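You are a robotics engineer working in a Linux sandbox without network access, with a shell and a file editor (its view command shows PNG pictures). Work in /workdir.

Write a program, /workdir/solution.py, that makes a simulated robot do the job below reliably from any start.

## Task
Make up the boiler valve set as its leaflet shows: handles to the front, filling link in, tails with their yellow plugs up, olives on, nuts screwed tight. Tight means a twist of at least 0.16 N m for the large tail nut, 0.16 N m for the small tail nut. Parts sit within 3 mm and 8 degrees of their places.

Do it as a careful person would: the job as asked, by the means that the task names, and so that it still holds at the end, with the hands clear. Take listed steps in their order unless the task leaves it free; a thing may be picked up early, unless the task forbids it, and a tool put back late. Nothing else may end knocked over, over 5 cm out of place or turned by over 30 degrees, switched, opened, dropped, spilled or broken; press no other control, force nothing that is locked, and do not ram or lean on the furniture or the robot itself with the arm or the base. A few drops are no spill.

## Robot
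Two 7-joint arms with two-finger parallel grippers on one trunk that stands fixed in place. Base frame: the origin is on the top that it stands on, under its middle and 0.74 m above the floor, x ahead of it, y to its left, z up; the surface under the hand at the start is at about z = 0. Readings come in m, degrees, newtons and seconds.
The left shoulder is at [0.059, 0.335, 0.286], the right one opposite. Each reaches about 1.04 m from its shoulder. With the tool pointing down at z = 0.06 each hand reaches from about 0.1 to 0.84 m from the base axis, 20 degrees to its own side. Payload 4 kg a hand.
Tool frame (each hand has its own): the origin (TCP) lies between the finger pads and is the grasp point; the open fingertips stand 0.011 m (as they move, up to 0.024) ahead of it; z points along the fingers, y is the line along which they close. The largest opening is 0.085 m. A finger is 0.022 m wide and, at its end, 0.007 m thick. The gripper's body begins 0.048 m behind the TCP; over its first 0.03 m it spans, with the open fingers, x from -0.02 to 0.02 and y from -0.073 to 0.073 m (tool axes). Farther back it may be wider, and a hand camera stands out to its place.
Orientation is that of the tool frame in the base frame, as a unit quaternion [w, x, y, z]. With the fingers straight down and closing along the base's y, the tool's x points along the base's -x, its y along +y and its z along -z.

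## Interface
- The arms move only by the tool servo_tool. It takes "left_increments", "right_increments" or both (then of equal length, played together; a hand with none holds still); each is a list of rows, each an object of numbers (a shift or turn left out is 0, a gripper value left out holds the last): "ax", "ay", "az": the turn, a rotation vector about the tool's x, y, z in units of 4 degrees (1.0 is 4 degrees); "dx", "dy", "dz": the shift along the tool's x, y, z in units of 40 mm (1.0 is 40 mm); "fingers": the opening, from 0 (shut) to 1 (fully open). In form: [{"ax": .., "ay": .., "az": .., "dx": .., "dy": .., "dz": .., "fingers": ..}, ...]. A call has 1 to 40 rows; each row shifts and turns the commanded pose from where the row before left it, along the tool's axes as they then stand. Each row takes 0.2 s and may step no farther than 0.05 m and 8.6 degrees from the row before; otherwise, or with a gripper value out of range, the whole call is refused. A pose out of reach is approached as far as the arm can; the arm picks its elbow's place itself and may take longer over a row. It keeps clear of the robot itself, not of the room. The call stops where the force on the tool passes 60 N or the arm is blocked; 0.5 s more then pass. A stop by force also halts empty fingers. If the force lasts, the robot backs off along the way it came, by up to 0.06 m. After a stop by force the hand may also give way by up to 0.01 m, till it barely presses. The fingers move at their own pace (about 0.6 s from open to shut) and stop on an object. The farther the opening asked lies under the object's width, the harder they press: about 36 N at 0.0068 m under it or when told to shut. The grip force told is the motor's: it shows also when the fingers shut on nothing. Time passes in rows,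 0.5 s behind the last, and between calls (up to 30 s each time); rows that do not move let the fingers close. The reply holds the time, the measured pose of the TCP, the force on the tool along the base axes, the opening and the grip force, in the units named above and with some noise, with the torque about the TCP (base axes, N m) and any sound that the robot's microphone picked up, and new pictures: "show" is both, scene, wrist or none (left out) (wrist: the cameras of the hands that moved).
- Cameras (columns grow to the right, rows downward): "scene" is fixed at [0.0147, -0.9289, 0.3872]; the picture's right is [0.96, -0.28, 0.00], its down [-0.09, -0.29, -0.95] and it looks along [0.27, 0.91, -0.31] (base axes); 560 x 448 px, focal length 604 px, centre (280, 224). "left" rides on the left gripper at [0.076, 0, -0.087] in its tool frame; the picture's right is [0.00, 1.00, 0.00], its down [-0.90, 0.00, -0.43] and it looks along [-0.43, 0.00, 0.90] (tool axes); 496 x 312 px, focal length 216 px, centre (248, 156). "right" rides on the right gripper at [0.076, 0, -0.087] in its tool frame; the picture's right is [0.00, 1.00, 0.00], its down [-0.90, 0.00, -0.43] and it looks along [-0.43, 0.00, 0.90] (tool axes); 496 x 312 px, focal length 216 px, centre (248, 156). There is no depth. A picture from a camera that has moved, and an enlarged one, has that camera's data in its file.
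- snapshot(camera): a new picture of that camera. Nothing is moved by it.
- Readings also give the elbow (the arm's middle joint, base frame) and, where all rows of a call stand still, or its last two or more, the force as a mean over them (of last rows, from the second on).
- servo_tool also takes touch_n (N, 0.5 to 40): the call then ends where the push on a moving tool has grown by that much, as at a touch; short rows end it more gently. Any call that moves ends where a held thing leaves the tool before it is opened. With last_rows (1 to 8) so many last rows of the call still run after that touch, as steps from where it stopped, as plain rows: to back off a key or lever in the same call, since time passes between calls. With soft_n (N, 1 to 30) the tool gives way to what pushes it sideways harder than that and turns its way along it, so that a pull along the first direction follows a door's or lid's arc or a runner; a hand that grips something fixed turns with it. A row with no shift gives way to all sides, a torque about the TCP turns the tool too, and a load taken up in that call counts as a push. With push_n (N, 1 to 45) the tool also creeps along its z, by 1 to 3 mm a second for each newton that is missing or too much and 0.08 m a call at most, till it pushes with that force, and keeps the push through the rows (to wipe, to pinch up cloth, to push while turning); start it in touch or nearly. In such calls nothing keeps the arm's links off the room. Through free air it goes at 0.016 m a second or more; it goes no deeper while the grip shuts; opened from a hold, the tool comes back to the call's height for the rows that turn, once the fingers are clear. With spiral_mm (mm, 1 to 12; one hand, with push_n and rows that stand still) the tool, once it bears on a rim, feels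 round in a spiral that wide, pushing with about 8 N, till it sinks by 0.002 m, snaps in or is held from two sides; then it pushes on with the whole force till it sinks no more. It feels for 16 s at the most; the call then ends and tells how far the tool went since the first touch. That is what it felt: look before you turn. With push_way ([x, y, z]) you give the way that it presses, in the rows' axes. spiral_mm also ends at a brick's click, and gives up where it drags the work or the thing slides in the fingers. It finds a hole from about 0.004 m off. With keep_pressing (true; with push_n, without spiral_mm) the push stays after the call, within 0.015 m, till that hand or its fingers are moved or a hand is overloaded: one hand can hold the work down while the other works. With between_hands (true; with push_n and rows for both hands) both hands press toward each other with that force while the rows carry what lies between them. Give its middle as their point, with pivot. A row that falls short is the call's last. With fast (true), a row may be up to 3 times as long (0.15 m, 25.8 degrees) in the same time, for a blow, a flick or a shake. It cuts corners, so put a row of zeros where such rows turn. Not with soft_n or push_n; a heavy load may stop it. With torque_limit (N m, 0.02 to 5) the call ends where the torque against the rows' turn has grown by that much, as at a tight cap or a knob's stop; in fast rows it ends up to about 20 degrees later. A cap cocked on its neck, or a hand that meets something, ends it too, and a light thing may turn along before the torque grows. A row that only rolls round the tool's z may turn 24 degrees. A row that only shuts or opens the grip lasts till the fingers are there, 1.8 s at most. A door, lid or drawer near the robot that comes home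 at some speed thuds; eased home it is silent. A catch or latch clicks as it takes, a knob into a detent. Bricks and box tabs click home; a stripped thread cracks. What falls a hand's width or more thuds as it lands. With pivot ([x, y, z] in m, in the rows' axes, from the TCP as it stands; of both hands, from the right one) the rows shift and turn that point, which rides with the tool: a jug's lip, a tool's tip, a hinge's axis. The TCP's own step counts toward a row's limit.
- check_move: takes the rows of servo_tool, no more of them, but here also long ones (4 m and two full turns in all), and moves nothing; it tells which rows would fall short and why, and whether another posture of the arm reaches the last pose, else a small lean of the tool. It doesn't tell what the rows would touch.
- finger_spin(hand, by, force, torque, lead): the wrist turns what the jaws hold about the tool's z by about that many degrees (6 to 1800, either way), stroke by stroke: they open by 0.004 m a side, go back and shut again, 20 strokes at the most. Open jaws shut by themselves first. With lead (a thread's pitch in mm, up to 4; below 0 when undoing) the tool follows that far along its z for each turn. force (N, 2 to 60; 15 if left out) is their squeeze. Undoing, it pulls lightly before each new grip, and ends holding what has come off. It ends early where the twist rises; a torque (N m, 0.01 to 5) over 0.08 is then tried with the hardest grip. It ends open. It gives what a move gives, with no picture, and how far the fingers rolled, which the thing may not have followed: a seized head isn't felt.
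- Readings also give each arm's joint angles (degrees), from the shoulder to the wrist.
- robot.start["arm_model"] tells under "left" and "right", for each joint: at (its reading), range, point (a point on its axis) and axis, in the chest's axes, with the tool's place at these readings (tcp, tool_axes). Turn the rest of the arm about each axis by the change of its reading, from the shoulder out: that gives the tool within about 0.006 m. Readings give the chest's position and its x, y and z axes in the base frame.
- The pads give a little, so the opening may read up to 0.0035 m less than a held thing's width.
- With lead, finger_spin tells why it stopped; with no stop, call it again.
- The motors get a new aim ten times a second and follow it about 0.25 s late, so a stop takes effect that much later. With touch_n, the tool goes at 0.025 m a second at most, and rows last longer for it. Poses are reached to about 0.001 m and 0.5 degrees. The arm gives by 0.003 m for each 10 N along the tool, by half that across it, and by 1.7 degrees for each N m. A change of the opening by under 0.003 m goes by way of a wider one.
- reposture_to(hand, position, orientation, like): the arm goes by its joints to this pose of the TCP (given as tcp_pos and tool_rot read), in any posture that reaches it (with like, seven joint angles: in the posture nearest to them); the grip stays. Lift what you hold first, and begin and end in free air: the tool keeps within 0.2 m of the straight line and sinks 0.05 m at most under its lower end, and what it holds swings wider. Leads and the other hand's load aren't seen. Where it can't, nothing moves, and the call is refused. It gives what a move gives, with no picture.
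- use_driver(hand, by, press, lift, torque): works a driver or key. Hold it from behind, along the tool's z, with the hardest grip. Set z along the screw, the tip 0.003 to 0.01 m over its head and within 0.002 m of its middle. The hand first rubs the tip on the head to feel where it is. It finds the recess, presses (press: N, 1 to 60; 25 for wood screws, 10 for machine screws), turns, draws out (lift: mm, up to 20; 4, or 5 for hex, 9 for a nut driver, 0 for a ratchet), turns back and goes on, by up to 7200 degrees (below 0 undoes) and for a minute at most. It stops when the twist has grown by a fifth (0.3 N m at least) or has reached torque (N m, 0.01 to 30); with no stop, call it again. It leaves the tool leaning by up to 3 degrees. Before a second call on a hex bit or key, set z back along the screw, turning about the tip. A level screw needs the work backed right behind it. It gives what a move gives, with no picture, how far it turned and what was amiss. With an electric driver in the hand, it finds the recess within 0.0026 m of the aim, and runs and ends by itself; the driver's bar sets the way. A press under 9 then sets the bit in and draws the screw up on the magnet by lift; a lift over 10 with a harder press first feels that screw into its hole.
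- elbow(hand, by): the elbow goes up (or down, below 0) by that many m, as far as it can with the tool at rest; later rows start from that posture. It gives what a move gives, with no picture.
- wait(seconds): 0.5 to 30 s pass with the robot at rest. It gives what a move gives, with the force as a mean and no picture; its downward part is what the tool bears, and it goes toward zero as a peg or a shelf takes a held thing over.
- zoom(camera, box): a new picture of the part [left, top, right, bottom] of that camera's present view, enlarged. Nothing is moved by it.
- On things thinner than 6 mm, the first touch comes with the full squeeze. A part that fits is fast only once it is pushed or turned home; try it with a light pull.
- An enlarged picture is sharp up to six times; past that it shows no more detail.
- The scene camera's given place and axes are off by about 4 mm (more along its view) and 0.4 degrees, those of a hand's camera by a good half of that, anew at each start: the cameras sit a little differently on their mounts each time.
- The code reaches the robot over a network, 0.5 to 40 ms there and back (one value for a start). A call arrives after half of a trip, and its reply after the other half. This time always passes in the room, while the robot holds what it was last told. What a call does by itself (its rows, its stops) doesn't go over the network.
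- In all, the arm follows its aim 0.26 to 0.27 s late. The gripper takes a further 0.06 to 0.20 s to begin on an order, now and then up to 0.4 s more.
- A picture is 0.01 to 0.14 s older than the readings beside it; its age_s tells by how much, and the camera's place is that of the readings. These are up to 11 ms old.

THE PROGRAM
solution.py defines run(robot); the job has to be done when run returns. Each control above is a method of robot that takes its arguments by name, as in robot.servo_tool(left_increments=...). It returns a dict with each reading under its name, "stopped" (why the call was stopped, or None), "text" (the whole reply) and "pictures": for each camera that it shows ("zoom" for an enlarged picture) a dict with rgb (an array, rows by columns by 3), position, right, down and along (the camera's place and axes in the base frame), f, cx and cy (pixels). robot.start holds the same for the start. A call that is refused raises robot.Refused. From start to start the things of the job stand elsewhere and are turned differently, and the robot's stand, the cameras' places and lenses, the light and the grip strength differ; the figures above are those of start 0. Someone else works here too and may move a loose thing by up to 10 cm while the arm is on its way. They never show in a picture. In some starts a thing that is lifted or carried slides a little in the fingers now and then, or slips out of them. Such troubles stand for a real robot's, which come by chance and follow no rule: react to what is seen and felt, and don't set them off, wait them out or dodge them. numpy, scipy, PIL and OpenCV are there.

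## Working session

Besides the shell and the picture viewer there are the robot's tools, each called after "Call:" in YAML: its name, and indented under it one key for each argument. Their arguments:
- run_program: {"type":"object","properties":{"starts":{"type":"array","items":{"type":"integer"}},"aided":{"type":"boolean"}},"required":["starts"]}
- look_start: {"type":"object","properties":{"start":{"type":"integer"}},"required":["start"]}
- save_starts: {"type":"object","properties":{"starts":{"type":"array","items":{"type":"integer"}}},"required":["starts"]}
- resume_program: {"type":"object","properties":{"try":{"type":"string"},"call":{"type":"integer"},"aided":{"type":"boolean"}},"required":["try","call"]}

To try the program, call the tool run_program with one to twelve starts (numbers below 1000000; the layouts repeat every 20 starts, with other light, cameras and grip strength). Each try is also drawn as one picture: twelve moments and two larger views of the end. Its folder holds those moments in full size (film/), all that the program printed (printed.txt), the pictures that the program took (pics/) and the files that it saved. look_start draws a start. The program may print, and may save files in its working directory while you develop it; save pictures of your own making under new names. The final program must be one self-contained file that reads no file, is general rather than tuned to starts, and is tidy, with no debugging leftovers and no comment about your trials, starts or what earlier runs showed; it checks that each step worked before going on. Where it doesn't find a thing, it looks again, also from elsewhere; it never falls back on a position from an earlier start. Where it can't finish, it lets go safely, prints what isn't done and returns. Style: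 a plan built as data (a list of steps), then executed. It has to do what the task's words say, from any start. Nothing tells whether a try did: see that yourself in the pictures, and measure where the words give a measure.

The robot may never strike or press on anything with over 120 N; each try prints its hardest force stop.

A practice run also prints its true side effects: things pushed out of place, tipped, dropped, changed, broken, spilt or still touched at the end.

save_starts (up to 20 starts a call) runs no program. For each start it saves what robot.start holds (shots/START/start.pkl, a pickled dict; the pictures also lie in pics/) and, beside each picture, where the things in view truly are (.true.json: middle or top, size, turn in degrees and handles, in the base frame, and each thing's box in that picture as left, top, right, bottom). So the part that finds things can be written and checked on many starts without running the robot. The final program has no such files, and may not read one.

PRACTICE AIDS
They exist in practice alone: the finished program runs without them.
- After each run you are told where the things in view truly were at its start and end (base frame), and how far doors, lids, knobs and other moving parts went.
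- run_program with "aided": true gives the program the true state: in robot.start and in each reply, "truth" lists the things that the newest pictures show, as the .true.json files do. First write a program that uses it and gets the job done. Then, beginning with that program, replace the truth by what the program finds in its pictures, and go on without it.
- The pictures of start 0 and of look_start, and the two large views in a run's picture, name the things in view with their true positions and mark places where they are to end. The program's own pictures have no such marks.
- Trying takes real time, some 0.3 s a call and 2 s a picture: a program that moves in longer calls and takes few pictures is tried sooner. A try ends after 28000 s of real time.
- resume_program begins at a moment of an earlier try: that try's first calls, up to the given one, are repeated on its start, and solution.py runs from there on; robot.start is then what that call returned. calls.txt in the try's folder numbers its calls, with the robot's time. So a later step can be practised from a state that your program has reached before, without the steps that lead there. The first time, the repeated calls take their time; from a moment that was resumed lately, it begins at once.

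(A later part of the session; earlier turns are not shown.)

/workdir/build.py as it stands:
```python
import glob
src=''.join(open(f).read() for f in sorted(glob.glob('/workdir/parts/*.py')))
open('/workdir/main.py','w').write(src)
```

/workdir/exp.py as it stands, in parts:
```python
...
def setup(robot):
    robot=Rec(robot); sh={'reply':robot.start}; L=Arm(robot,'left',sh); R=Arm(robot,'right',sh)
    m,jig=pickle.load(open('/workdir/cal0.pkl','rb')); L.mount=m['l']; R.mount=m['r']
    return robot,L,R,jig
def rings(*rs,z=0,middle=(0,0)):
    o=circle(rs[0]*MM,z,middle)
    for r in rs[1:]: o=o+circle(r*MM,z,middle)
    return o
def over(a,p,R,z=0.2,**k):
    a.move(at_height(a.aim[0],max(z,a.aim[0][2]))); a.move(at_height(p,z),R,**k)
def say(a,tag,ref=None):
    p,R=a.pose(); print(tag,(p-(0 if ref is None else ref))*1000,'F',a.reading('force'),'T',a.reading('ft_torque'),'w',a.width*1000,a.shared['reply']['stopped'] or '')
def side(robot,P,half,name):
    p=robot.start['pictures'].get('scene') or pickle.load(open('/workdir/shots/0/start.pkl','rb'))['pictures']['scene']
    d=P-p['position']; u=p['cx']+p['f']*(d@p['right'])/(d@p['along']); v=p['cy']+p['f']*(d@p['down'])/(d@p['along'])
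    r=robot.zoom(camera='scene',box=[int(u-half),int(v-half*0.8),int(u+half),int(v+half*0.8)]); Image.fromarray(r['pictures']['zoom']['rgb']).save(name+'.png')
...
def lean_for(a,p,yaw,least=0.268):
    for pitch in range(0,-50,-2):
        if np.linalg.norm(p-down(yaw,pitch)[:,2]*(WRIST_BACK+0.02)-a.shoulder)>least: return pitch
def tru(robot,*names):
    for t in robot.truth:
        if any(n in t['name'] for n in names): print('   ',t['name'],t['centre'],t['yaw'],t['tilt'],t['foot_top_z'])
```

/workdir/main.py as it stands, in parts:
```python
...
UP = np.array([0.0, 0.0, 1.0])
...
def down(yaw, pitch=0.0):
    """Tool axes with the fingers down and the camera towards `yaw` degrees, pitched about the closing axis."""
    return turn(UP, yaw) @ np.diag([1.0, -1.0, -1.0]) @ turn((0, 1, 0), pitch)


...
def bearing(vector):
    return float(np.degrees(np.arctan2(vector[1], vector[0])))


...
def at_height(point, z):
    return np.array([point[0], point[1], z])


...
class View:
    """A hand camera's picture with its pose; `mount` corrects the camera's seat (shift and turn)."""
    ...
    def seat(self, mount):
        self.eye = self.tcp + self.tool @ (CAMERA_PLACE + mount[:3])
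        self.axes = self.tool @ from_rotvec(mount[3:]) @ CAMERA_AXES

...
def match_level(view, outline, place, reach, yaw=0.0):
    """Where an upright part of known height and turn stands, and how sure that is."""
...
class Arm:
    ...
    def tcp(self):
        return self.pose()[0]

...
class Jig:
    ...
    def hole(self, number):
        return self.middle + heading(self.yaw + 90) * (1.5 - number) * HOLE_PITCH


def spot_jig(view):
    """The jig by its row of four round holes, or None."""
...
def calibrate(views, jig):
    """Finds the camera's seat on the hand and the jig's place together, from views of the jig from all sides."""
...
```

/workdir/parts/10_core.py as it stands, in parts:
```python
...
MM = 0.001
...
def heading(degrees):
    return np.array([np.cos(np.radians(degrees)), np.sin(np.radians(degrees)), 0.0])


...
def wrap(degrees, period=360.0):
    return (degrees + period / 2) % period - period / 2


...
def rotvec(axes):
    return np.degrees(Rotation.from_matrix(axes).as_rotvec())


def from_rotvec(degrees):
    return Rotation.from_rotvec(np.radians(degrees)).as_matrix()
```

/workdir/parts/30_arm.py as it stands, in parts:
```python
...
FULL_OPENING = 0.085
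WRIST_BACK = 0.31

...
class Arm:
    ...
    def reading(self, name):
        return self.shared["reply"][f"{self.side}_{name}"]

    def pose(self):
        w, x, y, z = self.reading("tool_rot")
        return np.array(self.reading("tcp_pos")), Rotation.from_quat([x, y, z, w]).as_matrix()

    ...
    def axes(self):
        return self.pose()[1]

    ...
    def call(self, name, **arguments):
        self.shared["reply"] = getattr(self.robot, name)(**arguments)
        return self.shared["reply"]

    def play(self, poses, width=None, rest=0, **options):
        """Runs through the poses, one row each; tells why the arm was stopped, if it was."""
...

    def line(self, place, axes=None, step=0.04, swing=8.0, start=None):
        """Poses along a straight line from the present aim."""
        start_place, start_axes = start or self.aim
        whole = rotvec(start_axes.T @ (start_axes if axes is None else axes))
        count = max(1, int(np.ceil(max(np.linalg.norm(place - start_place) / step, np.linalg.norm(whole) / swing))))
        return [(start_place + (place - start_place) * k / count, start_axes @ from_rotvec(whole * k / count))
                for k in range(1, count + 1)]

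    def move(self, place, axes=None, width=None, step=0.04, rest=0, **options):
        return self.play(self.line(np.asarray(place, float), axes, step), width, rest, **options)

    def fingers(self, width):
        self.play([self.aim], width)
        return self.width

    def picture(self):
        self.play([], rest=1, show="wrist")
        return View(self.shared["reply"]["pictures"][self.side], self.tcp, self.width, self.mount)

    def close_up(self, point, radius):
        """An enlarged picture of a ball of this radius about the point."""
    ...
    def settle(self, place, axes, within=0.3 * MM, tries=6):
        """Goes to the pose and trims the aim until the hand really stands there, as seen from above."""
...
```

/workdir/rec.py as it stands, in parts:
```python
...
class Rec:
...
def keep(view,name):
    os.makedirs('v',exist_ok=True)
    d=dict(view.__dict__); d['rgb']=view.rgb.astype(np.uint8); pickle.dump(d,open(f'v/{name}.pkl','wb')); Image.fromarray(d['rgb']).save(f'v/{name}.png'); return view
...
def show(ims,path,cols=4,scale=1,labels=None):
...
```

Call:
resume_program:
  try: "016_start0"
  call: 540
  aided: true

```text
start 0: the program ran to its end; ended at 802 s after 70 calls; force stops 0; side effects: none; picture: runs/017_start0/film.png
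truly, at the start (base frame, m): large red-handled valve middle [0.294, 0.33, 0.049], turned -92.0 degrees; large plugged copper tail middle [0.378, -0.426, 0.051], turned -86.0 degrees; large tail olive middle [0.223, -0.438, 0.028], turned -86.0 degrees; small red-handled valve middle [0.29, 0.215, 0.049], turned -92.0 degrees; small plugged copper tail middle [0.364, -0.241, 0.051], turned -86.0 degrees; small tail olive middle [0.209, -0.252, 0.029], turned -86.0 degrees; small blue-handled valve middle [0.394, 0.212, 0.049], turned -92.0 degrees; small plugged copper tail middle [0.369, -0.302, 0.051], turned -86.0 degrees; small tail olive middle [0.214, -0.314, 0.029], turned -86.0 degrees; large blue-handled valve middle [0.397, 0.327, 0.049], turned -92.0 degrees; large plugged copper tail middle [0.373, -0.364, 0.051], turned -86.0 degrees; large tail olive middle [0.219, -0.376, 0.028], turned -86.0 degrees; filling link middle [0.212, 0.273, 0.029], turned -92.0 degrees; large tail nut middle [0.298, -0.432, 0.026], turned -86.0 degrees; small tail nut middle [0.284, -0.247, 0.026], turned -86.0 degrees; small tail nut middle [0.298, -0.298, 0.026], turned 77.0 degrees
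truly, at the end (base frame, m): large red-handled valve middle [0.28, 0.079, 0.06], turned -92.0 degrees; large plugged copper tail middle [0.285, 0.079, 0.135], turned -122.0 degrees; small red-handled valve middle [0.28, 0.012, 0.06], turned -90.0 degrees; small plugged copper tail middle [0.285, -0.053, 0.135], turned -86.0 degrees; small tail olive middle [0.285, -0.053, 0.107], turned -90.0 degrees; small blue-handled valve middle [0.293, -0.053, 0.06], turned -90.0 degrees; small plugged copper tail middle [0.286, 0.012, 0.135], turned -88.0 degrees; small tail olive middle [0.286, 0.012, 0.107], turned -91.0 degrees; large blue-handled valve middle [0.292, -0.119, 0.06], turned -89.0 degrees; large plugged copper tail middle [0.285, -0.119, 0.135], turned -85.0 degrees; large tail olive middle [0.285, -0.119, 0.107], turned -90.0 degrees; filling link middle [0.319, -0.085, 0.092], turned -90.0 degrees; large tail nut middle [0.285, 0.079, 0.104], turned -32.0 degrees; small tail nut middle [0.289, -0.247, 0.026], turned -86.0 degrees; small tail nut middle [0.302, -0.297, 0.026], turned 77.0 degrees; large tail nut middle [0.298, -0.369, 0.026], turned -86.0 degrees
shut [-0.1 -0.1  0. ] F [-0.1, -0.5, 0.4] T [0.0, 0.03, 0.0] w 32.2 
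[(73, 0.02, 32.2), (63, 0.02, 32.2), (53, 0.04, 32.2), (43, 0.02, 32.2), (33, 0.03, 32.2), (23, 0.0, 32.2), (13, 0.04, 32.2), (3, 0.0, 32.2), (-7, -0.02, 32.2), (-17, 0.01, 32.2), (-27, -0.01, 32.2), (-37, 0.01, 32.2)]
end [ 0.1 -0.3 -0.7] F [-0.2, 0.1, -0.2] T [-0.01, 0.02, 0.01] w 32.2 
    large red-handled valve [0.28, 0.079, 0.06] -92.0 0 [0.016, 0.103]
    large tail nut [0.285, 0.079, 0.105] -157.0 0 [0.096, 0.115]
shut [0.  0.4 0.7] F [-0.8, 1.1, 0.2] T [-0.01, -0.03, -0.01] w 31.099999999999998 
[(73, 0.0, 31.1), (63, 0.0, 31.1), (53, 0.0, 31.1), (43, 0.02, 31.1), (33, 0.0, 31.1), (23, 0.05, 31.1), (13, 0.03, 31.1), (3, 0.06, 31.1), (-7, 0.0, 31.1), (-17, 0.04, 31.1), (-27, 0.02, 31.1), (-37, 0.05, 31.1)]
end [ 0.4 -0.1  0.4] F [0.9, -1.7, 3.3] T [-0.02, 0.03, 0.05] w 31.099999999999998 
    large red-handled valve [0.28, 0.079, 0.06] -92.0 0 [0.016, 0.103]
    large tail nut [0.285, 0.079, 0.105] 83.0 1 [0.095, 0.114]
shut [0.  0.  0.4] F [-0.7, -0.3, 0.5] T [0.03, -0.04, -0.02] w 29.9 
[(73, 0.02, 29.9), (63, 0.03, 29.9), (53, 0.03, 29.9), (43, 0.02, 29.9), (33, 0.07, 29.9), (23, 0.0, 29.9), (13, 0.05, 29.9), (3, 0.02, 29.9), (-7, 0.06, 29.9), (-17, 0.17, 29.9), (-27, 0.24, 29.9), (-36, 0.53, 30.3)]
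end [-0.1  0.1  0.4] F [-0.6, -1.9, 1.3] T [-0.11, 0.02, 0.53] w 30.3 
    large red-handled valve [0.28, 0.079, 0.06] -93.0 0 [0.016, 0.103]
    large tail nut [0.285, 0.079, 0.104] -33.0 0 [0.095, 0.113]
    large red-handled valve [0.28, 0.079, 0.06] -92.0 0 [0.016, 0.103]
    large plugged copper tail [0.285, 0.079, 0.135] -122.0 0 [0.089, 0.181]
    large tail olive [0.285, 0.079, 0.107] -92.0 0 [0.103, 0.11]
    large blue-handled valve [0.292, -0.119, 0.06] -89.0 0 [0.016, 0.103]
    large plugged copper tail [0.285, -0.119, 0.135] -85.0 0 [0.089, 0.181]
    large tail olive [0.285, -0.119, 0.107] -90.0 0 [0.103, 0.11]
    large tail nut [0.285, 0.079, 0.104] -32.0 0 [0.095, 0.113]
```

```bash
cd /workdir && tail -2 runs/017_start0/calls.txt && cat > solution.py <<'EOF'
import sys; sys.path.insert(0,'/workdir')
from exp import *
def roll(a,p,y0,y1):
    n=int(np.ceil(abs(y1-y0)/20)); return [(p,down(y0+(y1-y0)*k/n)) for k in range(1,n+1)]
def run(robot):
    robot,L,R,jig=setup(robot)
    O=[((0.302,-0.297),0,1,17),((0.289,-0.247),0,2,34),((0.298,-0.369),1,3,34)]
    for xy,large,n,yaw in O:
        top=at_height(jig.hole(n),0.181); G=down(0); af=0.032 if large else 0.024
        over(R,top,G,0.25,width=0.055); R.move(top+UP*0.035,rest=1)
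        top,s=match_level(keep(R.close_up(top,0.03),f'tt{n}'),rings(7.95,9.2) if large else rings(4.45,5.7),top,0.004); print('tailtop',n,top*1000,s)
        if s<0.3: return
        c=np.r_[xy,0.0355]; o=rings(11.55,14.35) if large else rings(8.1,10.4)
        pitch=lean_for(R,c,yaw,0.26); G=down(yaw,pitch); print(pitch)
        over(R,c,G,0.25,width=af+0.014); R.move(c+UP*0.04,rest=1)
        c,s=match_level(keep(R.close_up(c,0.03),f'pick{n}'),o,c,0.006); print('nut',n,c*1000,s)
        rel=np.array([0,0,0.0234-0.009]); g=c-G@rel
        R.settle(g,G); R.fingers(0); say(R,'shut',g)
        p,A=R.pose(); rel=A.T@(c-p); rel[1]=0
        R.move(R.aim[0]+UP*0.02,step=0.01); keep(R.close_up(c+UP*0.02,0.03),f'held{n}')
        G=down(30,pitch); seat=top+UP*0.0185-G@rel
        over(R,seat,G,0.26); R.settle(seat+UP*0.004,G)
        st=R.move(at_height(R.aim[0],seat[2]-0.09),step=0.004,touch_n=6); say(R,'down',seat)
        R.fingers(af+0.007); R.move(R.aim[0]+UP*0.015); R.picture(); tru(robot,'tail nut')
        c=top-UP*0.0478; hi=c+UP*0.013; total=0; y=30
        R.move(hi,down(30))
        start=90
        for k in range(12):
            st=R.play(roll(R,hi,y,start),width=af+0.007)
            if k==0: R.settle(hi,down(start)); hi=R.aim[0]; c=at_height(hi,c[2])
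            R.move(c,step=0.005,rest=1); f0=R.reading('force'); z0=R.tcp[2]
            R.fingers(0); w0=R.width
            st=R.play(roll(R,c,start,start-180),torque_limit=0.12,rest=1); y=bearing(R.axes[:,0]); total+=start-y
            print(k,'z %.1f w %.1f -> %.1f y %.0f tot %.0f'%(z0*1000,w0*1000,R.width*1000,y,total),f0,R.reading('force'),R.reading('ft_torque'),(st or '')[:60])
            if st:
                out=[]
                for j in range(8):
                    y-=5; R.play([(c,down(y))],rest=2); t=R.reading('ft_torque'); out.append((int(round(bearing(R.axes[:,0]))),t[2],round(R.width*1000,1)))
                    if t[2]>0.4: break
                print(out)
            R.fingers(af+0.007); R.move(hi,down(y))
            if st and t[2]>0.4: break
        R.picture(); tru(robot,'tail nut')
    side(robot,top-UP*0.065,60,'s5')
    R.move(at_height(R.aim[0],0.26),rest=1); keep(R.picture(),'end')
EOF
```

```text
609 801.4 s servo_tool
610 802.2 s servo_tool
```

Call:
resume_program:
  try: "017_start0"
  call: 610
  aided: true

```text
start 0: the program ran to its end; ended at 1328 s after 376 calls; force stops 0; side effects: none; picture: runs/018_start0/film.png
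truly, at the start (base frame, m): large red-handled valve middle [0.294, 0.33, 0.049], turned -92.0 degrees; large plugged copper tail middle [0.378, -0.426, 0.051], turned -86.0 degrees; large tail olive middle [0.223, -0.438, 0.028], turned -86.0 degrees; small red-handled valve middle [0.29, 0.215, 0.049], turned -92.0 degrees; small plugged copper tail middle [0.364, -0.241, 0.051], turned -86.0 degrees; small tail olive middle [0.209, -0.252, 0.029], turned -86.0 degrees; small blue-handled valve middle [0.394, 0.212, 0.049], turned -92.0 degrees; small plugged copper tail middle [0.369, -0.302, 0.051], turned -86.0 degrees; small tail olive middle [0.214, -0.314, 0.029], turned -86.0 degrees; large blue-handled valve middle [0.397, 0.327, 0.049], turned -92.0 degrees; large plugged copper tail middle [0.373, -0.364, 0.051], turned -86.0 degrees; large tail olive middle [0.219, -0.376, 0.028], turned -86.0 degrees; filling link middle [0.212, 0.273, 0.029], turned -92.0 degrees; large tail nut middle [0.298, -0.432, 0.026], turned -86.0 degrees; small tail nut middle [0.284, -0.247, 0.026], turned -86.0 degrees; small tail nut middle [0.298, -0.298, 0.026], turned 77.0 degrees
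truly, at the end (base frame, m): large red-handled valve middle [0.28, 0.079, 0.06], turned -92.0 degrees; large plugged copper tail middle [0.285, 0.079, 0.135], turned -122.0 degrees; small red-handled valve middle [0.28, 0.014, 0.06], turned -93.0 degrees; small plugged copper tail middle [0.285, -0.053, 0.135], turned -120.0 degrees; small blue-handled valve middle [0.293, -0.053, 0.06], turned -91.0 degrees; small plugged copper tail middle [0.285, 0.014, 0.135], turned -96.0 degrees; large blue-handled valve middle [0.292, -0.12, 0.06], turned -92.0 degrees; large plugged copper tail middle [0.285, -0.12, 0.135], turned 97.0 degrees; filling link middle [0.318, -0.088, 0.092], turned -90.0 degrees; large tail nut middle [0.285, 0.079, 0.104], turned -32.0 degrees; small tail nut middle [0.285, -0.053, 0.104], turned -106.0 degrees; small tail nut middle [0.285, 0.014, 0.104], turned 73.0 degrees; large tail nut middle [0.285, -0.12, 0.104], turned -92.0 degrees; valve jig middle [0.285, -0.02, 0.028], turned -90.0 degrees; tail board middle [0.287, -0.339, 0.016], turned -86.0 degrees; valve set leaflet middle [0.575, -0.061, 0.133], turned -90.0 degrees
2), (70, 0.3, 22.2), (64, 0.24, 22.7), (59, 0.25, 23.2), (54, 0.18, 23.2), (49, 0.1, 23.2)]
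11 z 133.5 w 23.1 -> 22.5 y 87 tot 1456 [-0.1, -0.7, 0.2] [0.1, 0.2, 0.1] [0.03, -0.02, -0.22] stopped in row 2 (right hand): the torque grew by the amount
[(82, 0.02, 22.5), (77, 0.15, 22.0), (73, 0.22, 22.6), (68, 0.3, 22.6), (63, 0.24, 22.5), (58, 0.2, 23.2), (52, 0.13, 23.2), (47, 0.08, 22.9)]
    large tail nut [0.285, 0.079, 0.104] -32.0 0 [0.095, 0.113]
    small tail nut [0.285, -0.053, 0.104] -107.0 0 [0.094, 0.113]
    small tail nut [0.285, 0.014, 0.104] 73.0 0 [0.094, 0.113]
    large tail nut [0.298, -0.369, 0.026] -86.0 0 [0.017, 0.036]
tailtop 3 [ 285.25 -119.8   181.  ] 0.5830467847992213
-4
nut 3 [ 297.78 -368.87   35.5 ] 0.5131343567015
shut [ 0.09  0.01 -0.06] F [0.5, 0.1, -0.6] T [0.02, 0.01, 0.0] w 32.099999999999994 
down [  0.41  -0.04 -79.2 ] F [-2.5, 1.3, 0.8] T [0.0, 0.09, -0.02] w 32.099999999999994 stopped in row 23 (right hand): the force on the tool changed by as much as was asked; the commanded pose now lies on the row's line, as far along as the tool got
    large tail nut [0.285, 0.079, 0.104] -32.0 0 [0.095, 0.113]
    small tail nut [0.285, -0.053, 0.104] -107.0 0 [0.094, 0.113]
    small tail nut [0.285, 0.014, 0.104] 73.0 0 [0.094, 0.113]
    large tail nut [0.285, -0.12, 0.111] -90.0 0 [0.102, 0.121]
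0 z 133.5 w 31.9 -> 31.9 y -90 tot 180 [0.7, 0.2, 0.0] [1.8, 0.3, -0.1] [0.04, -0.05, 0.07] 
1 z 133.5 w 32.1 -> 32.1 y -90 tot 360 [0.5, -0.3, -0.2] [1.3, -0.8, -1.2] [-0.01, 0.0, 0.02] 
2 z 133.7 w 32.1 -> 32.1 y -90 tot 540 [-0.5, -0.9, -1.5] [1.4, 1.7, 0.0] [0.11, -0.09, 0.06] 
3 z 133.6 w 32.0 -> 32.0 y -90 tot 720 [-0.6, 0.3, 0.3] [0.0, 0.7, -1.3] [0.03, 0.07, 0.03] 
4 z 133.9 w 32.0 -> 32.0 y -90 tot 900 [0.3, -0.2, 0.6] [1.6, 0.1, -1.5] [0.02, -0.08, -0.01] 
5 z 133.8 w 32.1 -> 32.1 y -90 tot 1080 [0.3, 0.0, -0.4] [0.3, -0.7, -0.3] [-0.06, 0.05, 0.01] 
6 z 133.9 w 30.0 -> 30.0 y -90 tot 1260 [-0.1, -0.9, -0.1] [-1.3, 0.6, 2.1] [0.04, 0.0, -0.01] 
7 z 134.5 w 29.8 -> 29.8 y -79 tot 1429 [0.0, -0.2, 0.6] [0.8, 0.1, 0.5] [0.0, 0.09, -0.25] stopped in row 10 (right hand): the torque grew by the amoun
[(-84, 0.04, 29.8), (-88, 0.26, 29.8), (-93, 0.28, 29.8), (-97, 0.53, 30.5)]
    large tail nut [0.285, 0.079, 0.104] -32.0 0 [0.095, 0.113]
    small tail nut [0.285, -0.053, 0.104] -106.0 0 [0.094, 0.113]
    small tail nut [0.285, 0.014, 0.104] 73.0 0 [0.094, 0.113]
    large tail nut [0.285, -0.12, 0.104] -92.0 0 [0.095, 0.113]
```

```bash
cd /workdir/runs/018_start0 && grep -v "tail nut" printed.txt | head -52 | cut -c1-175 | sed 's/stopped in row//; s/(right hand).*//'; python3 - <<'EOF'
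import sys; sys.path.insert(0,'/workdir')
from rec import *
import cv2
ims=[cv2.resize(np.array(Image.open(f))[:,:,:3],(420,300)) for f in ['v/pick1.png','v/held1.png','v/pick3.png','s5.png','v/end.png','v/tt3.png']]
show(ims,'/workdir/tmp/m.png',3)
EOF
```

```text
tailtop 1 [285.58  12.44 181.  ] 0.5987677138650476
-2
nut 1 [ 301.36 -296.89   35.5 ] 0.6040640205211835
shut [ 0.46 -0.76  0.41] F [0.5, -0.1, 1.5] T [-0.01, -0.01, 0.0] w 23.599999999999998 
down [ -0.66   0.07 -79.5 ] F [-0.1, 0.8, 0.5] T [0.04, -0.02, -0.01] w 23.599999999999998  23 
0 z 133.2 w 23.7 -> 23.7 y -90 tot 180 [0.0, 0.0, 0.8] [0.0, -0.3, 0.1] [0.01, -0.01, 0.02] 
1 z 132.8 w 23.5 -> 23.5 y -90 tot 360 [0.6, -0.1, -0.6] [-2.8, 0.5, -0.3] [0.08, 0.15, 0.01] 
2 z 133.2 w 23.7 -> 23.7 y -90 tot 540 [-0.5, 0.2, 0.5] [-1.1, 1.0, 0.0] [0.13, 0.11, -0.02] 
3 z 132.6 w 23.5 -> 23.5 y -90 tot 720 [0.4, -0.4, 1.2] [-1.3, 1.7, 1.0] [0.05, -0.01, 0.04] 
4 z 132.7 w 23.6 -> 23.6 y -90 tot 900 [0.5, -0.2, -0.2] [-0.4, 1.8, 1.0] [0.08, -0.04, -0.02] 
5 z 132.9 w 23.9 -> 23.9 y -90 tot 1080 [0.3, -0.1, 0.1] [-1.6, 0.5, 2.7] [0.05, 0.09, 0.01] 
6 z 132.6 w 23.7 -> 23.7 y -90 tot 1260 [1.0, -0.5, 3.3] [-0.4, 1.3, 3.1] [-0.07, 0.04, 0.0] 
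7 z 132.8 w 23.6 -> 21.9 y -90 tot 1440 [0.5, 0.1, 2.8] [0.5, 0.4, 1.2] [0.05, 0.01, 0.01] 
8 z 132.6 w 21.8 -> 22.5 y 80 tot 1450 [0.0, -0.4, 2.1] [0.5, -0.9, 1.9] [-0.08, -0.06, -0.3]  2 
[(75, 0.03, 22.5), (71, 0.21, 22.0), (66, 0.26, 22.6), (61, 0.26, 22.9), (56, 0.24, 22.9), (51, 0.14, 22.9), (46, 0.05, 22.6), (40, 0.03, 22.6)]
9 z 132.6 w 23.2 -> 23.2 y 89 tot 1451 [0.0, -0.4, 1.8] [-0.3, -0.9, 0.4] [-0.05, -0.06, -0.19]  2 
[(84, 0.07, 23.2), (79, 0.04, 23.0), (74, -0.02, 22.4), (69, 0.23, 22.1), (65, 0.38, 22.6), (59, 0.3, 22.7), (54, 0.25, 23.2), (49, 0.17, 23.2)]
10 z 133.6 w 23.3 -> 22.5 y 87 tot 1454 [0.3, 0.7, 0.3] [-2.7, -0.2, 0.7] [-0.11, 0.05, -0.21]  2 
[(83, 0.03, 22.5), (78, 0.1, 21.9), (73, 0.2, 22.1), (68, 0.33, 22.1), (63, 0.27, 22.8), (58, 0.15, 23.4), (53, 0.14, 23.4), (48, 0.07, 22.6)]
11 z 133.2 w 22.9 -> 22.4 y 88 tot 1456 [0.7, 0.3, -0.1] [-1.7, 0.3, -0.5] [-0.04, -0.02, -0.15]  2 
[(83, 0.02, 22.4), (78, 0.13, 21.9), (73, 0.19, 22.3), (68, 0.31, 22.3), (63, 0.26, 22.9), (58, 0.22, 22.8), (53, 0.14, 22.8), (48, 0.13, 22.8)]
tailtop 2 [284.96 -52.9  181.  ] 0.6247985447273907
-2
nut 2 [ 288.44 -247.04   35.5 ] 0.5541590659470702
shut [ 0.05  0.06 -0.39] F [-0.7, 0.3, 0.3] T [-0.01, -0.04, 0.0] w 23.7 
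down [ -0.15  -1.18 -71.9 ] F [0.4, -0.4, -0.5] T [-0.01, 0.05, -0.02] w 23.7  22 
0 z 133.3 w 23.7 -> 23.7 y -90 tot 180 [-0.5, -1.2, 0.9] [-0.4, 0.0, -0.3] [0.04, 0.01, 0.02] 
1 z 133.0 w 23.5 -> 23.5 y -90 tot 360 [-0.4, 0.2, 0.8] [0.2, 0.3, 0.0] [-0.03, -0.02, 0.03] 
2 z 133.3 w 23.3 -> 23.3 y -90 tot 540 [0.2, 0.3, 0.1] [0.9, 0.3, -0.2] [-0.01, -0.01, 0.04] 
3 z 133.1 w 23.5 -> 23.5 y -90 tot 720 [-0.3, 0.2, -0.4] [0.6, 0.3, 0.2] [-0.03, 0.04, -0.02] 
4 z 133.7 w 23.8 -> 23.8 y -90 tot 900 [0.0, 0.2, -0.4] [0.8, -0.4, 0.0] [0.03, -0.14, -0.02] 
5 z 133.0 w 23.7 -> 23.7 y -90 tot 1080 [-0.4, 0.2, -0.2] [0.3, 0.4, -0.1] [0.04, 0.03, -0.02] 
6 z 133.1 w 23.5 -> 23.5 y -90 tot 1260 [0.2, -0.8, 0.5] [0.7, -0.7, 0.0] [0.04, 0.02, -0.01] 
7 z 133.5 w 21.8 -> 21.8 y -90 tot 1441 [-0.2, -0.4, 0.8] [0.8, -0.7, -0.5] [0.01, -0.05, 0.02] 
8 z 133.3 w 21.7 -> 22.4 y 81 tot 1449 [1.1, 0.0, -0.6] [-1.0, -0.8, 3.4] [-0.07, 0.04, -0.23]  2 
[(77, 0.05, 21.9), (72, 0.11, 21.9), (67, 0.35, 22.5), (62, 0.2, 22.8), (57, 0.23, 23.2), (52, 0.15, 23.2), (47, 0.09, 22.8), (41, 0.01, 22.6)]
9 z 132.6 w 23.2 -> 22.3 y 88 tot 1452 [-0.2, 0.0, 1.3] [0.3, 0.0, 1.3] [-0.02, -0.08, -0.2]  2 
[(83, 0.03, 22.3), (79, 0.09, 22.0), (74, 0.25, 22.4), (69, 0.31, 22.4), (64, 0.26, 22.6), (59, 0.24, 23.3), (54, 0.18, 23.3), (49, 0.1, 23.3)]
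10 z 133.2 w 23.3 -> 22.4 y 89 tot 1453 [0.1, 0.7, -1.3] [-1.3, 0.2, 0.7] [-0.02, 0.09, -0.15]  2 
[(84, 0.03, 22.4), (79, 0.15, 21.9), (74, 0.15, 22.2), (70, 0.3, 22.2), (64, 0.24, 22.7), (59, 0.25, 23.2), (54, 0.18, 23.2), (49, 0.1, 23.2)]
11 z 133.5 w 23.1 -> 22.5 y 87 tot 1456 [-0.1, -0.7, 0.2] [0.1, 0.2, 0.1] [0.03, -0.02, -0.22]  2 
[(82, 0.02, 22.5), (77, 0.15, 22.0), (73, 0.22, 22.6), (68, 0.3, 22.6), (63, 0.24, 22.5), (58, 0.2, 23.2), (52, 0.13, 23.2), (47, 0.08, 22.9)]
tailtop 3 [ 285.25 -119.8   181.  ] 0.5830467847992213
-4
nut 3 [ 297.78 -368.87   35.5 ] 0.5131343567015
shut [ 0.09  0.01 -0.06] F [0.5, 0.1, -0.6] T [0.02, 0.01, 0.0] w 32.099999999999994 
down [  0.41  -0.04 -79.2 ] F [-2.5, 1.3, 0.8] T [0.0, 0.09, -0.02] w 32.099999999999994  23 
0 z 133.5 w 31.9 -> 31.9 y -90 tot 180 [0.7, 0.2, 0.0] [1.8, 0.3, -0.1] [0.04, -0.05, 0.07] 
1 z 133.5 w 32.1 -> 32.1 y -90 tot 360 [0.5, -0.3, -0.2] [1.3, -0.8, -1.2] [-0.01, 0.0, 0.02] 
2 z 133.7 w 32.1 -> 32.1 y -90 tot 540 [-0.5, -0.9, -1.5] [1.4, 1.7, 0.0] [0.11, -0.09, 0.06] 
3 z 133.6 w 32.0 -> 32.0 y -90 tot 720 [-0.6, 0.3, 0.3] [0.0, 0.7, -1.3] [0.03, 0.07, 0.03] 
4 z 133.9 w 32.0 -> 32.0 y -90 tot 900 [0.3, -0.2, 0.6] [1.6, 0.1, -1.5] [0.02, -0.08, -0.01] 
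```

View /workdir/tmp/m.png

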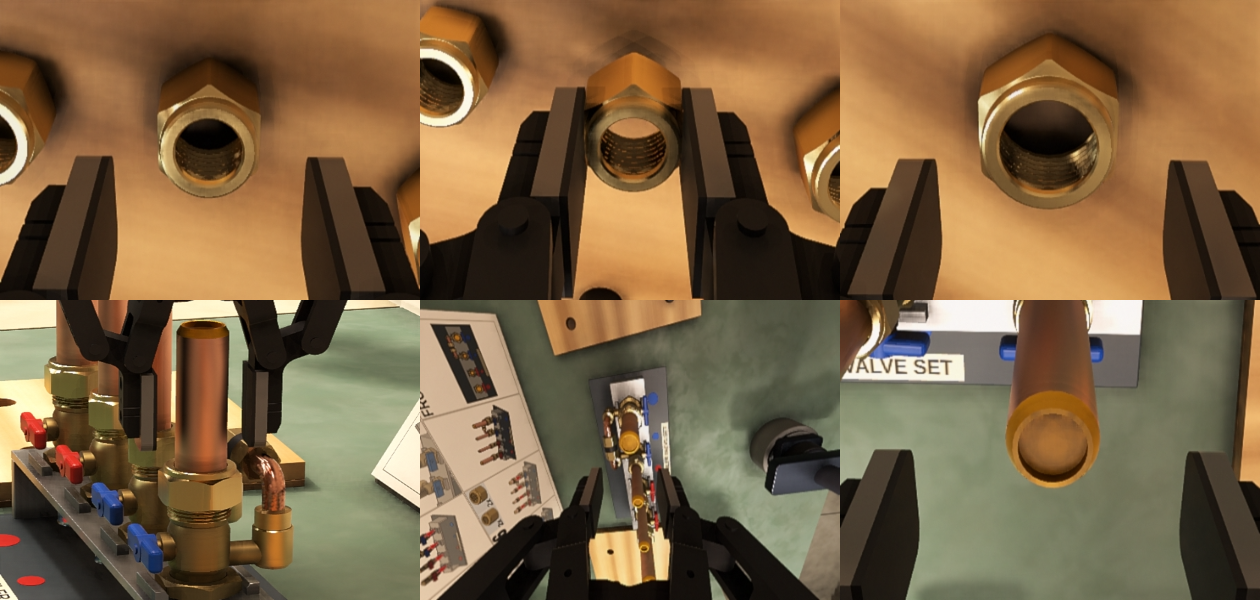

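```bash
cd /workdir
python3 - <<'EOF'
s=open('parts/10_core.py').read()
s+='''

def yaw_and_lean(axes):
    """Splits tool axes into the turn about the vertical and the lean (a rotation vector) that follows it."""
    across = np.cross(-UP, axes[:, 2])
    lean = from_rotvec(across * np.degrees(np.arccos(np.clip(-axes[2, 2], -1, 1))) / max(np.linalg.norm(across), 1e-9))
    yaw = bearing((lean.T @ axes)[:, 0])
    return yaw, rotvec(down(yaw).T @ axes)
'''
open('parts/10_core.py','w').write(s)
s=open('parts/30_arm.py').read()
a=s.index("    def line("); b=s.index("    def move(")
s=s[:a]+'''    def outward(self, place):
        return bearing(place - self.shoulder)

    def line(self, place, axes=None, step=0.04, swing=7.5, start=None):
        """Poses along a straight line from the present aim; the hand turns the way round that its wrist allows."""
        start = start or self.aim
        ends = []
        for end_place, end_axes in (start, (place, start[1] if axes is None else axes)):
            yaw, lean = yaw_and_lean(end_axes)
            ends.append(np.r_[end_place, self.outward(end_place) + wrap(yaw - self.outward(end_place)), lean])
        way = ends[1] - ends[0]
        count = max(1, int(np.ceil(max(np.linalg.norm(way[:3]) / step, np.linalg.norm(way[3:]) / swing))))
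        stages = (ends[0] + way * k / count for k in range(1, count + 1))
        return [(stage[:3], down(stage[3]) @ from_rotvec(stage[4:])) for stage in stages]

    def travel(self, place, axes, height, width=None):
        """Goes up to the height, across, and down to the place."""
        poses = [self.aim]
        if self.aim[0][2] < height - 2 * MM:
            poses += self.line(at_height(self.aim[0], height), step=0.03)
        poses += self.line(at_height(place, max(height, place[2])), axes, start=poses[-1])
        poses += self.line(place, step=0.025, start=poses[-1])
        return self.play(poses[1:], width)

    def reach_pitch(self, point, yaw):
        """The least pitch with which the wrist is neither too near the shoulder nor too far; None if there is none."""
        for pitch in sorted(range(-44, 45, 2), key=abs):
            if 0.268 < np.linalg.norm(point - down(yaw, pitch)[:, 2] * WRIST_BACK - self.shoulder) < 0.68:
                return pitch
        return None

'''+s[b:]
s=s.replace("WRIST_BACK = 0.31","WRIST_BACK = 0.325")
open('parts/30_arm.py','w').write(s)
EOF
python3 build.py && cat > solution.py <<'EOF'
import sys; sys.path.insert(0,'/workdir')
from exp import *
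import time
def run(robot):
    robot=Rec(robot); sh={'reply':robot.start}; L=Arm(robot,'left',sh); R=Arm(robot,'right',sh)
    T={}
    def note():
        for t in robot.truth or []:
            T[(t['name'],round(t['centre'][0],2),round(t['centre'][1],2))]=t
    note()
    print('start',L.tcp,R.tcp,yaw_and_lean(L.axes)[0],yaw_and_lean(R.axes)[0])
    v=keep(View(robot.start['pictures']['right'],R.tcp,R.width,R.mount),'start')
    t0=time.process_time(); jig=spot_jig(v); print(jig,time.process_time()-t0)
    if jig is None:
        R.travel(np.array([0.28,0,0.25]),down(90,10),0.25); jig=spot_jig(keep(R.picture(),'start2')); print('second',jig)
    M={}
    for a,sgn,park in ((R,1,[0.33,-0.42,0.3]),(L,-1,[0.36,0.42,0.3])):
        views=[]
        for k,(yaw,z,off) in enumerate(((180,.13,-.02),(90,.17,-.01),(0,.13,-.02),(0,.2,.04),(-80,.17,-.01))[::sgn]):
            a.travel(at_height(jig.middle+heading(yaw*sgn)*off,z),down(yaw*sgn),0.13 if k else 0.25); views.append(keep(a.picture(),f'cal_{a.side[0]}{k}')); note()
        t0=time.process_time()
        try:
            a.mount,j,d=calibrate(views,jig); print(a.side,a.mount*[1e3,1e3,1e3,1,1,1],j.middle*1000,j.yaw,d,time.process_time()-t0); jig=j
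        except Trouble as e: print(e)
        a.travel(np.array(park),down(0),0.25); print(a.reading('joint angles'),a.reading('elbow'))
        a.call('elbow',hand=a.side,by=0.2); print(a.reading('joint angles'),a.reading('elbow'),(a.tcp-a.aim[0])*1000)
        for k,(x,y) in enumerate(((0.28,0.24),(0.28,0.42),(0.36,0.33))):
            a.travel(np.array([x,-sgn*y,0.27]),down(0,15),0.27); keep(a.picture(),f'sur_{a.side[0]}{k}'); note()
        a.fingers(0); a.play([],rest=2); print('grip',a.reading('gripper_force')); a.fingers(0.05)
    for a,names in ((L,('valve',)),(R,('tail','link'))):
        things=sorted([t for t in T.values() if any(n in t['name'] for n in names) and not any(n in t['name'] for n in ('board','jig','leaflet'))],key=lambda t:('link' in t['name'],round(t['foot_top_z'][1],2),t['centre'][1]))
        for k,t in enumerate(things):
            c=np.r_[t['centre'][:2],t['foot_top_z'][1]]; yaw=0
            if 'link' in t['name']: yaw=t['yaw']+180; c=c+[0,-0.04,0.025]
            if 'valve' in t['name']: yaw=t['yaw']+90
            pitch=a.reach_pitch(c,yaw)
            st=a.travel(c+UP*0.04,down(yaw,pitch),0.16 if k and 'link' not in t['name'] else 0.22,width=0.05)
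            v=a.close_up(np.r_[t['centre'][:2],t['foot_top_z'][1]-(0.015 if 'valve' in t['name'] else 0)],0.05 if 'link' in t['name'] else 0.045 if 'valve' in t['name'] else 0.03); v.truth=t; keep(v,f'h_{a.side[0]}{k}')
            if st: print(t['name'],st,pitch,(a.tcp-c)*1000)
        print(a.reading('joint angles'))
        if a is L: a.travel(np.array([0.4,0.56,0.33]),down(0),0.25)
    pickle.dump((list(T.values()),jig,L.mount,R.mount),open('truth.pkl','wb'))
EOF
```

```text
(no output)
```

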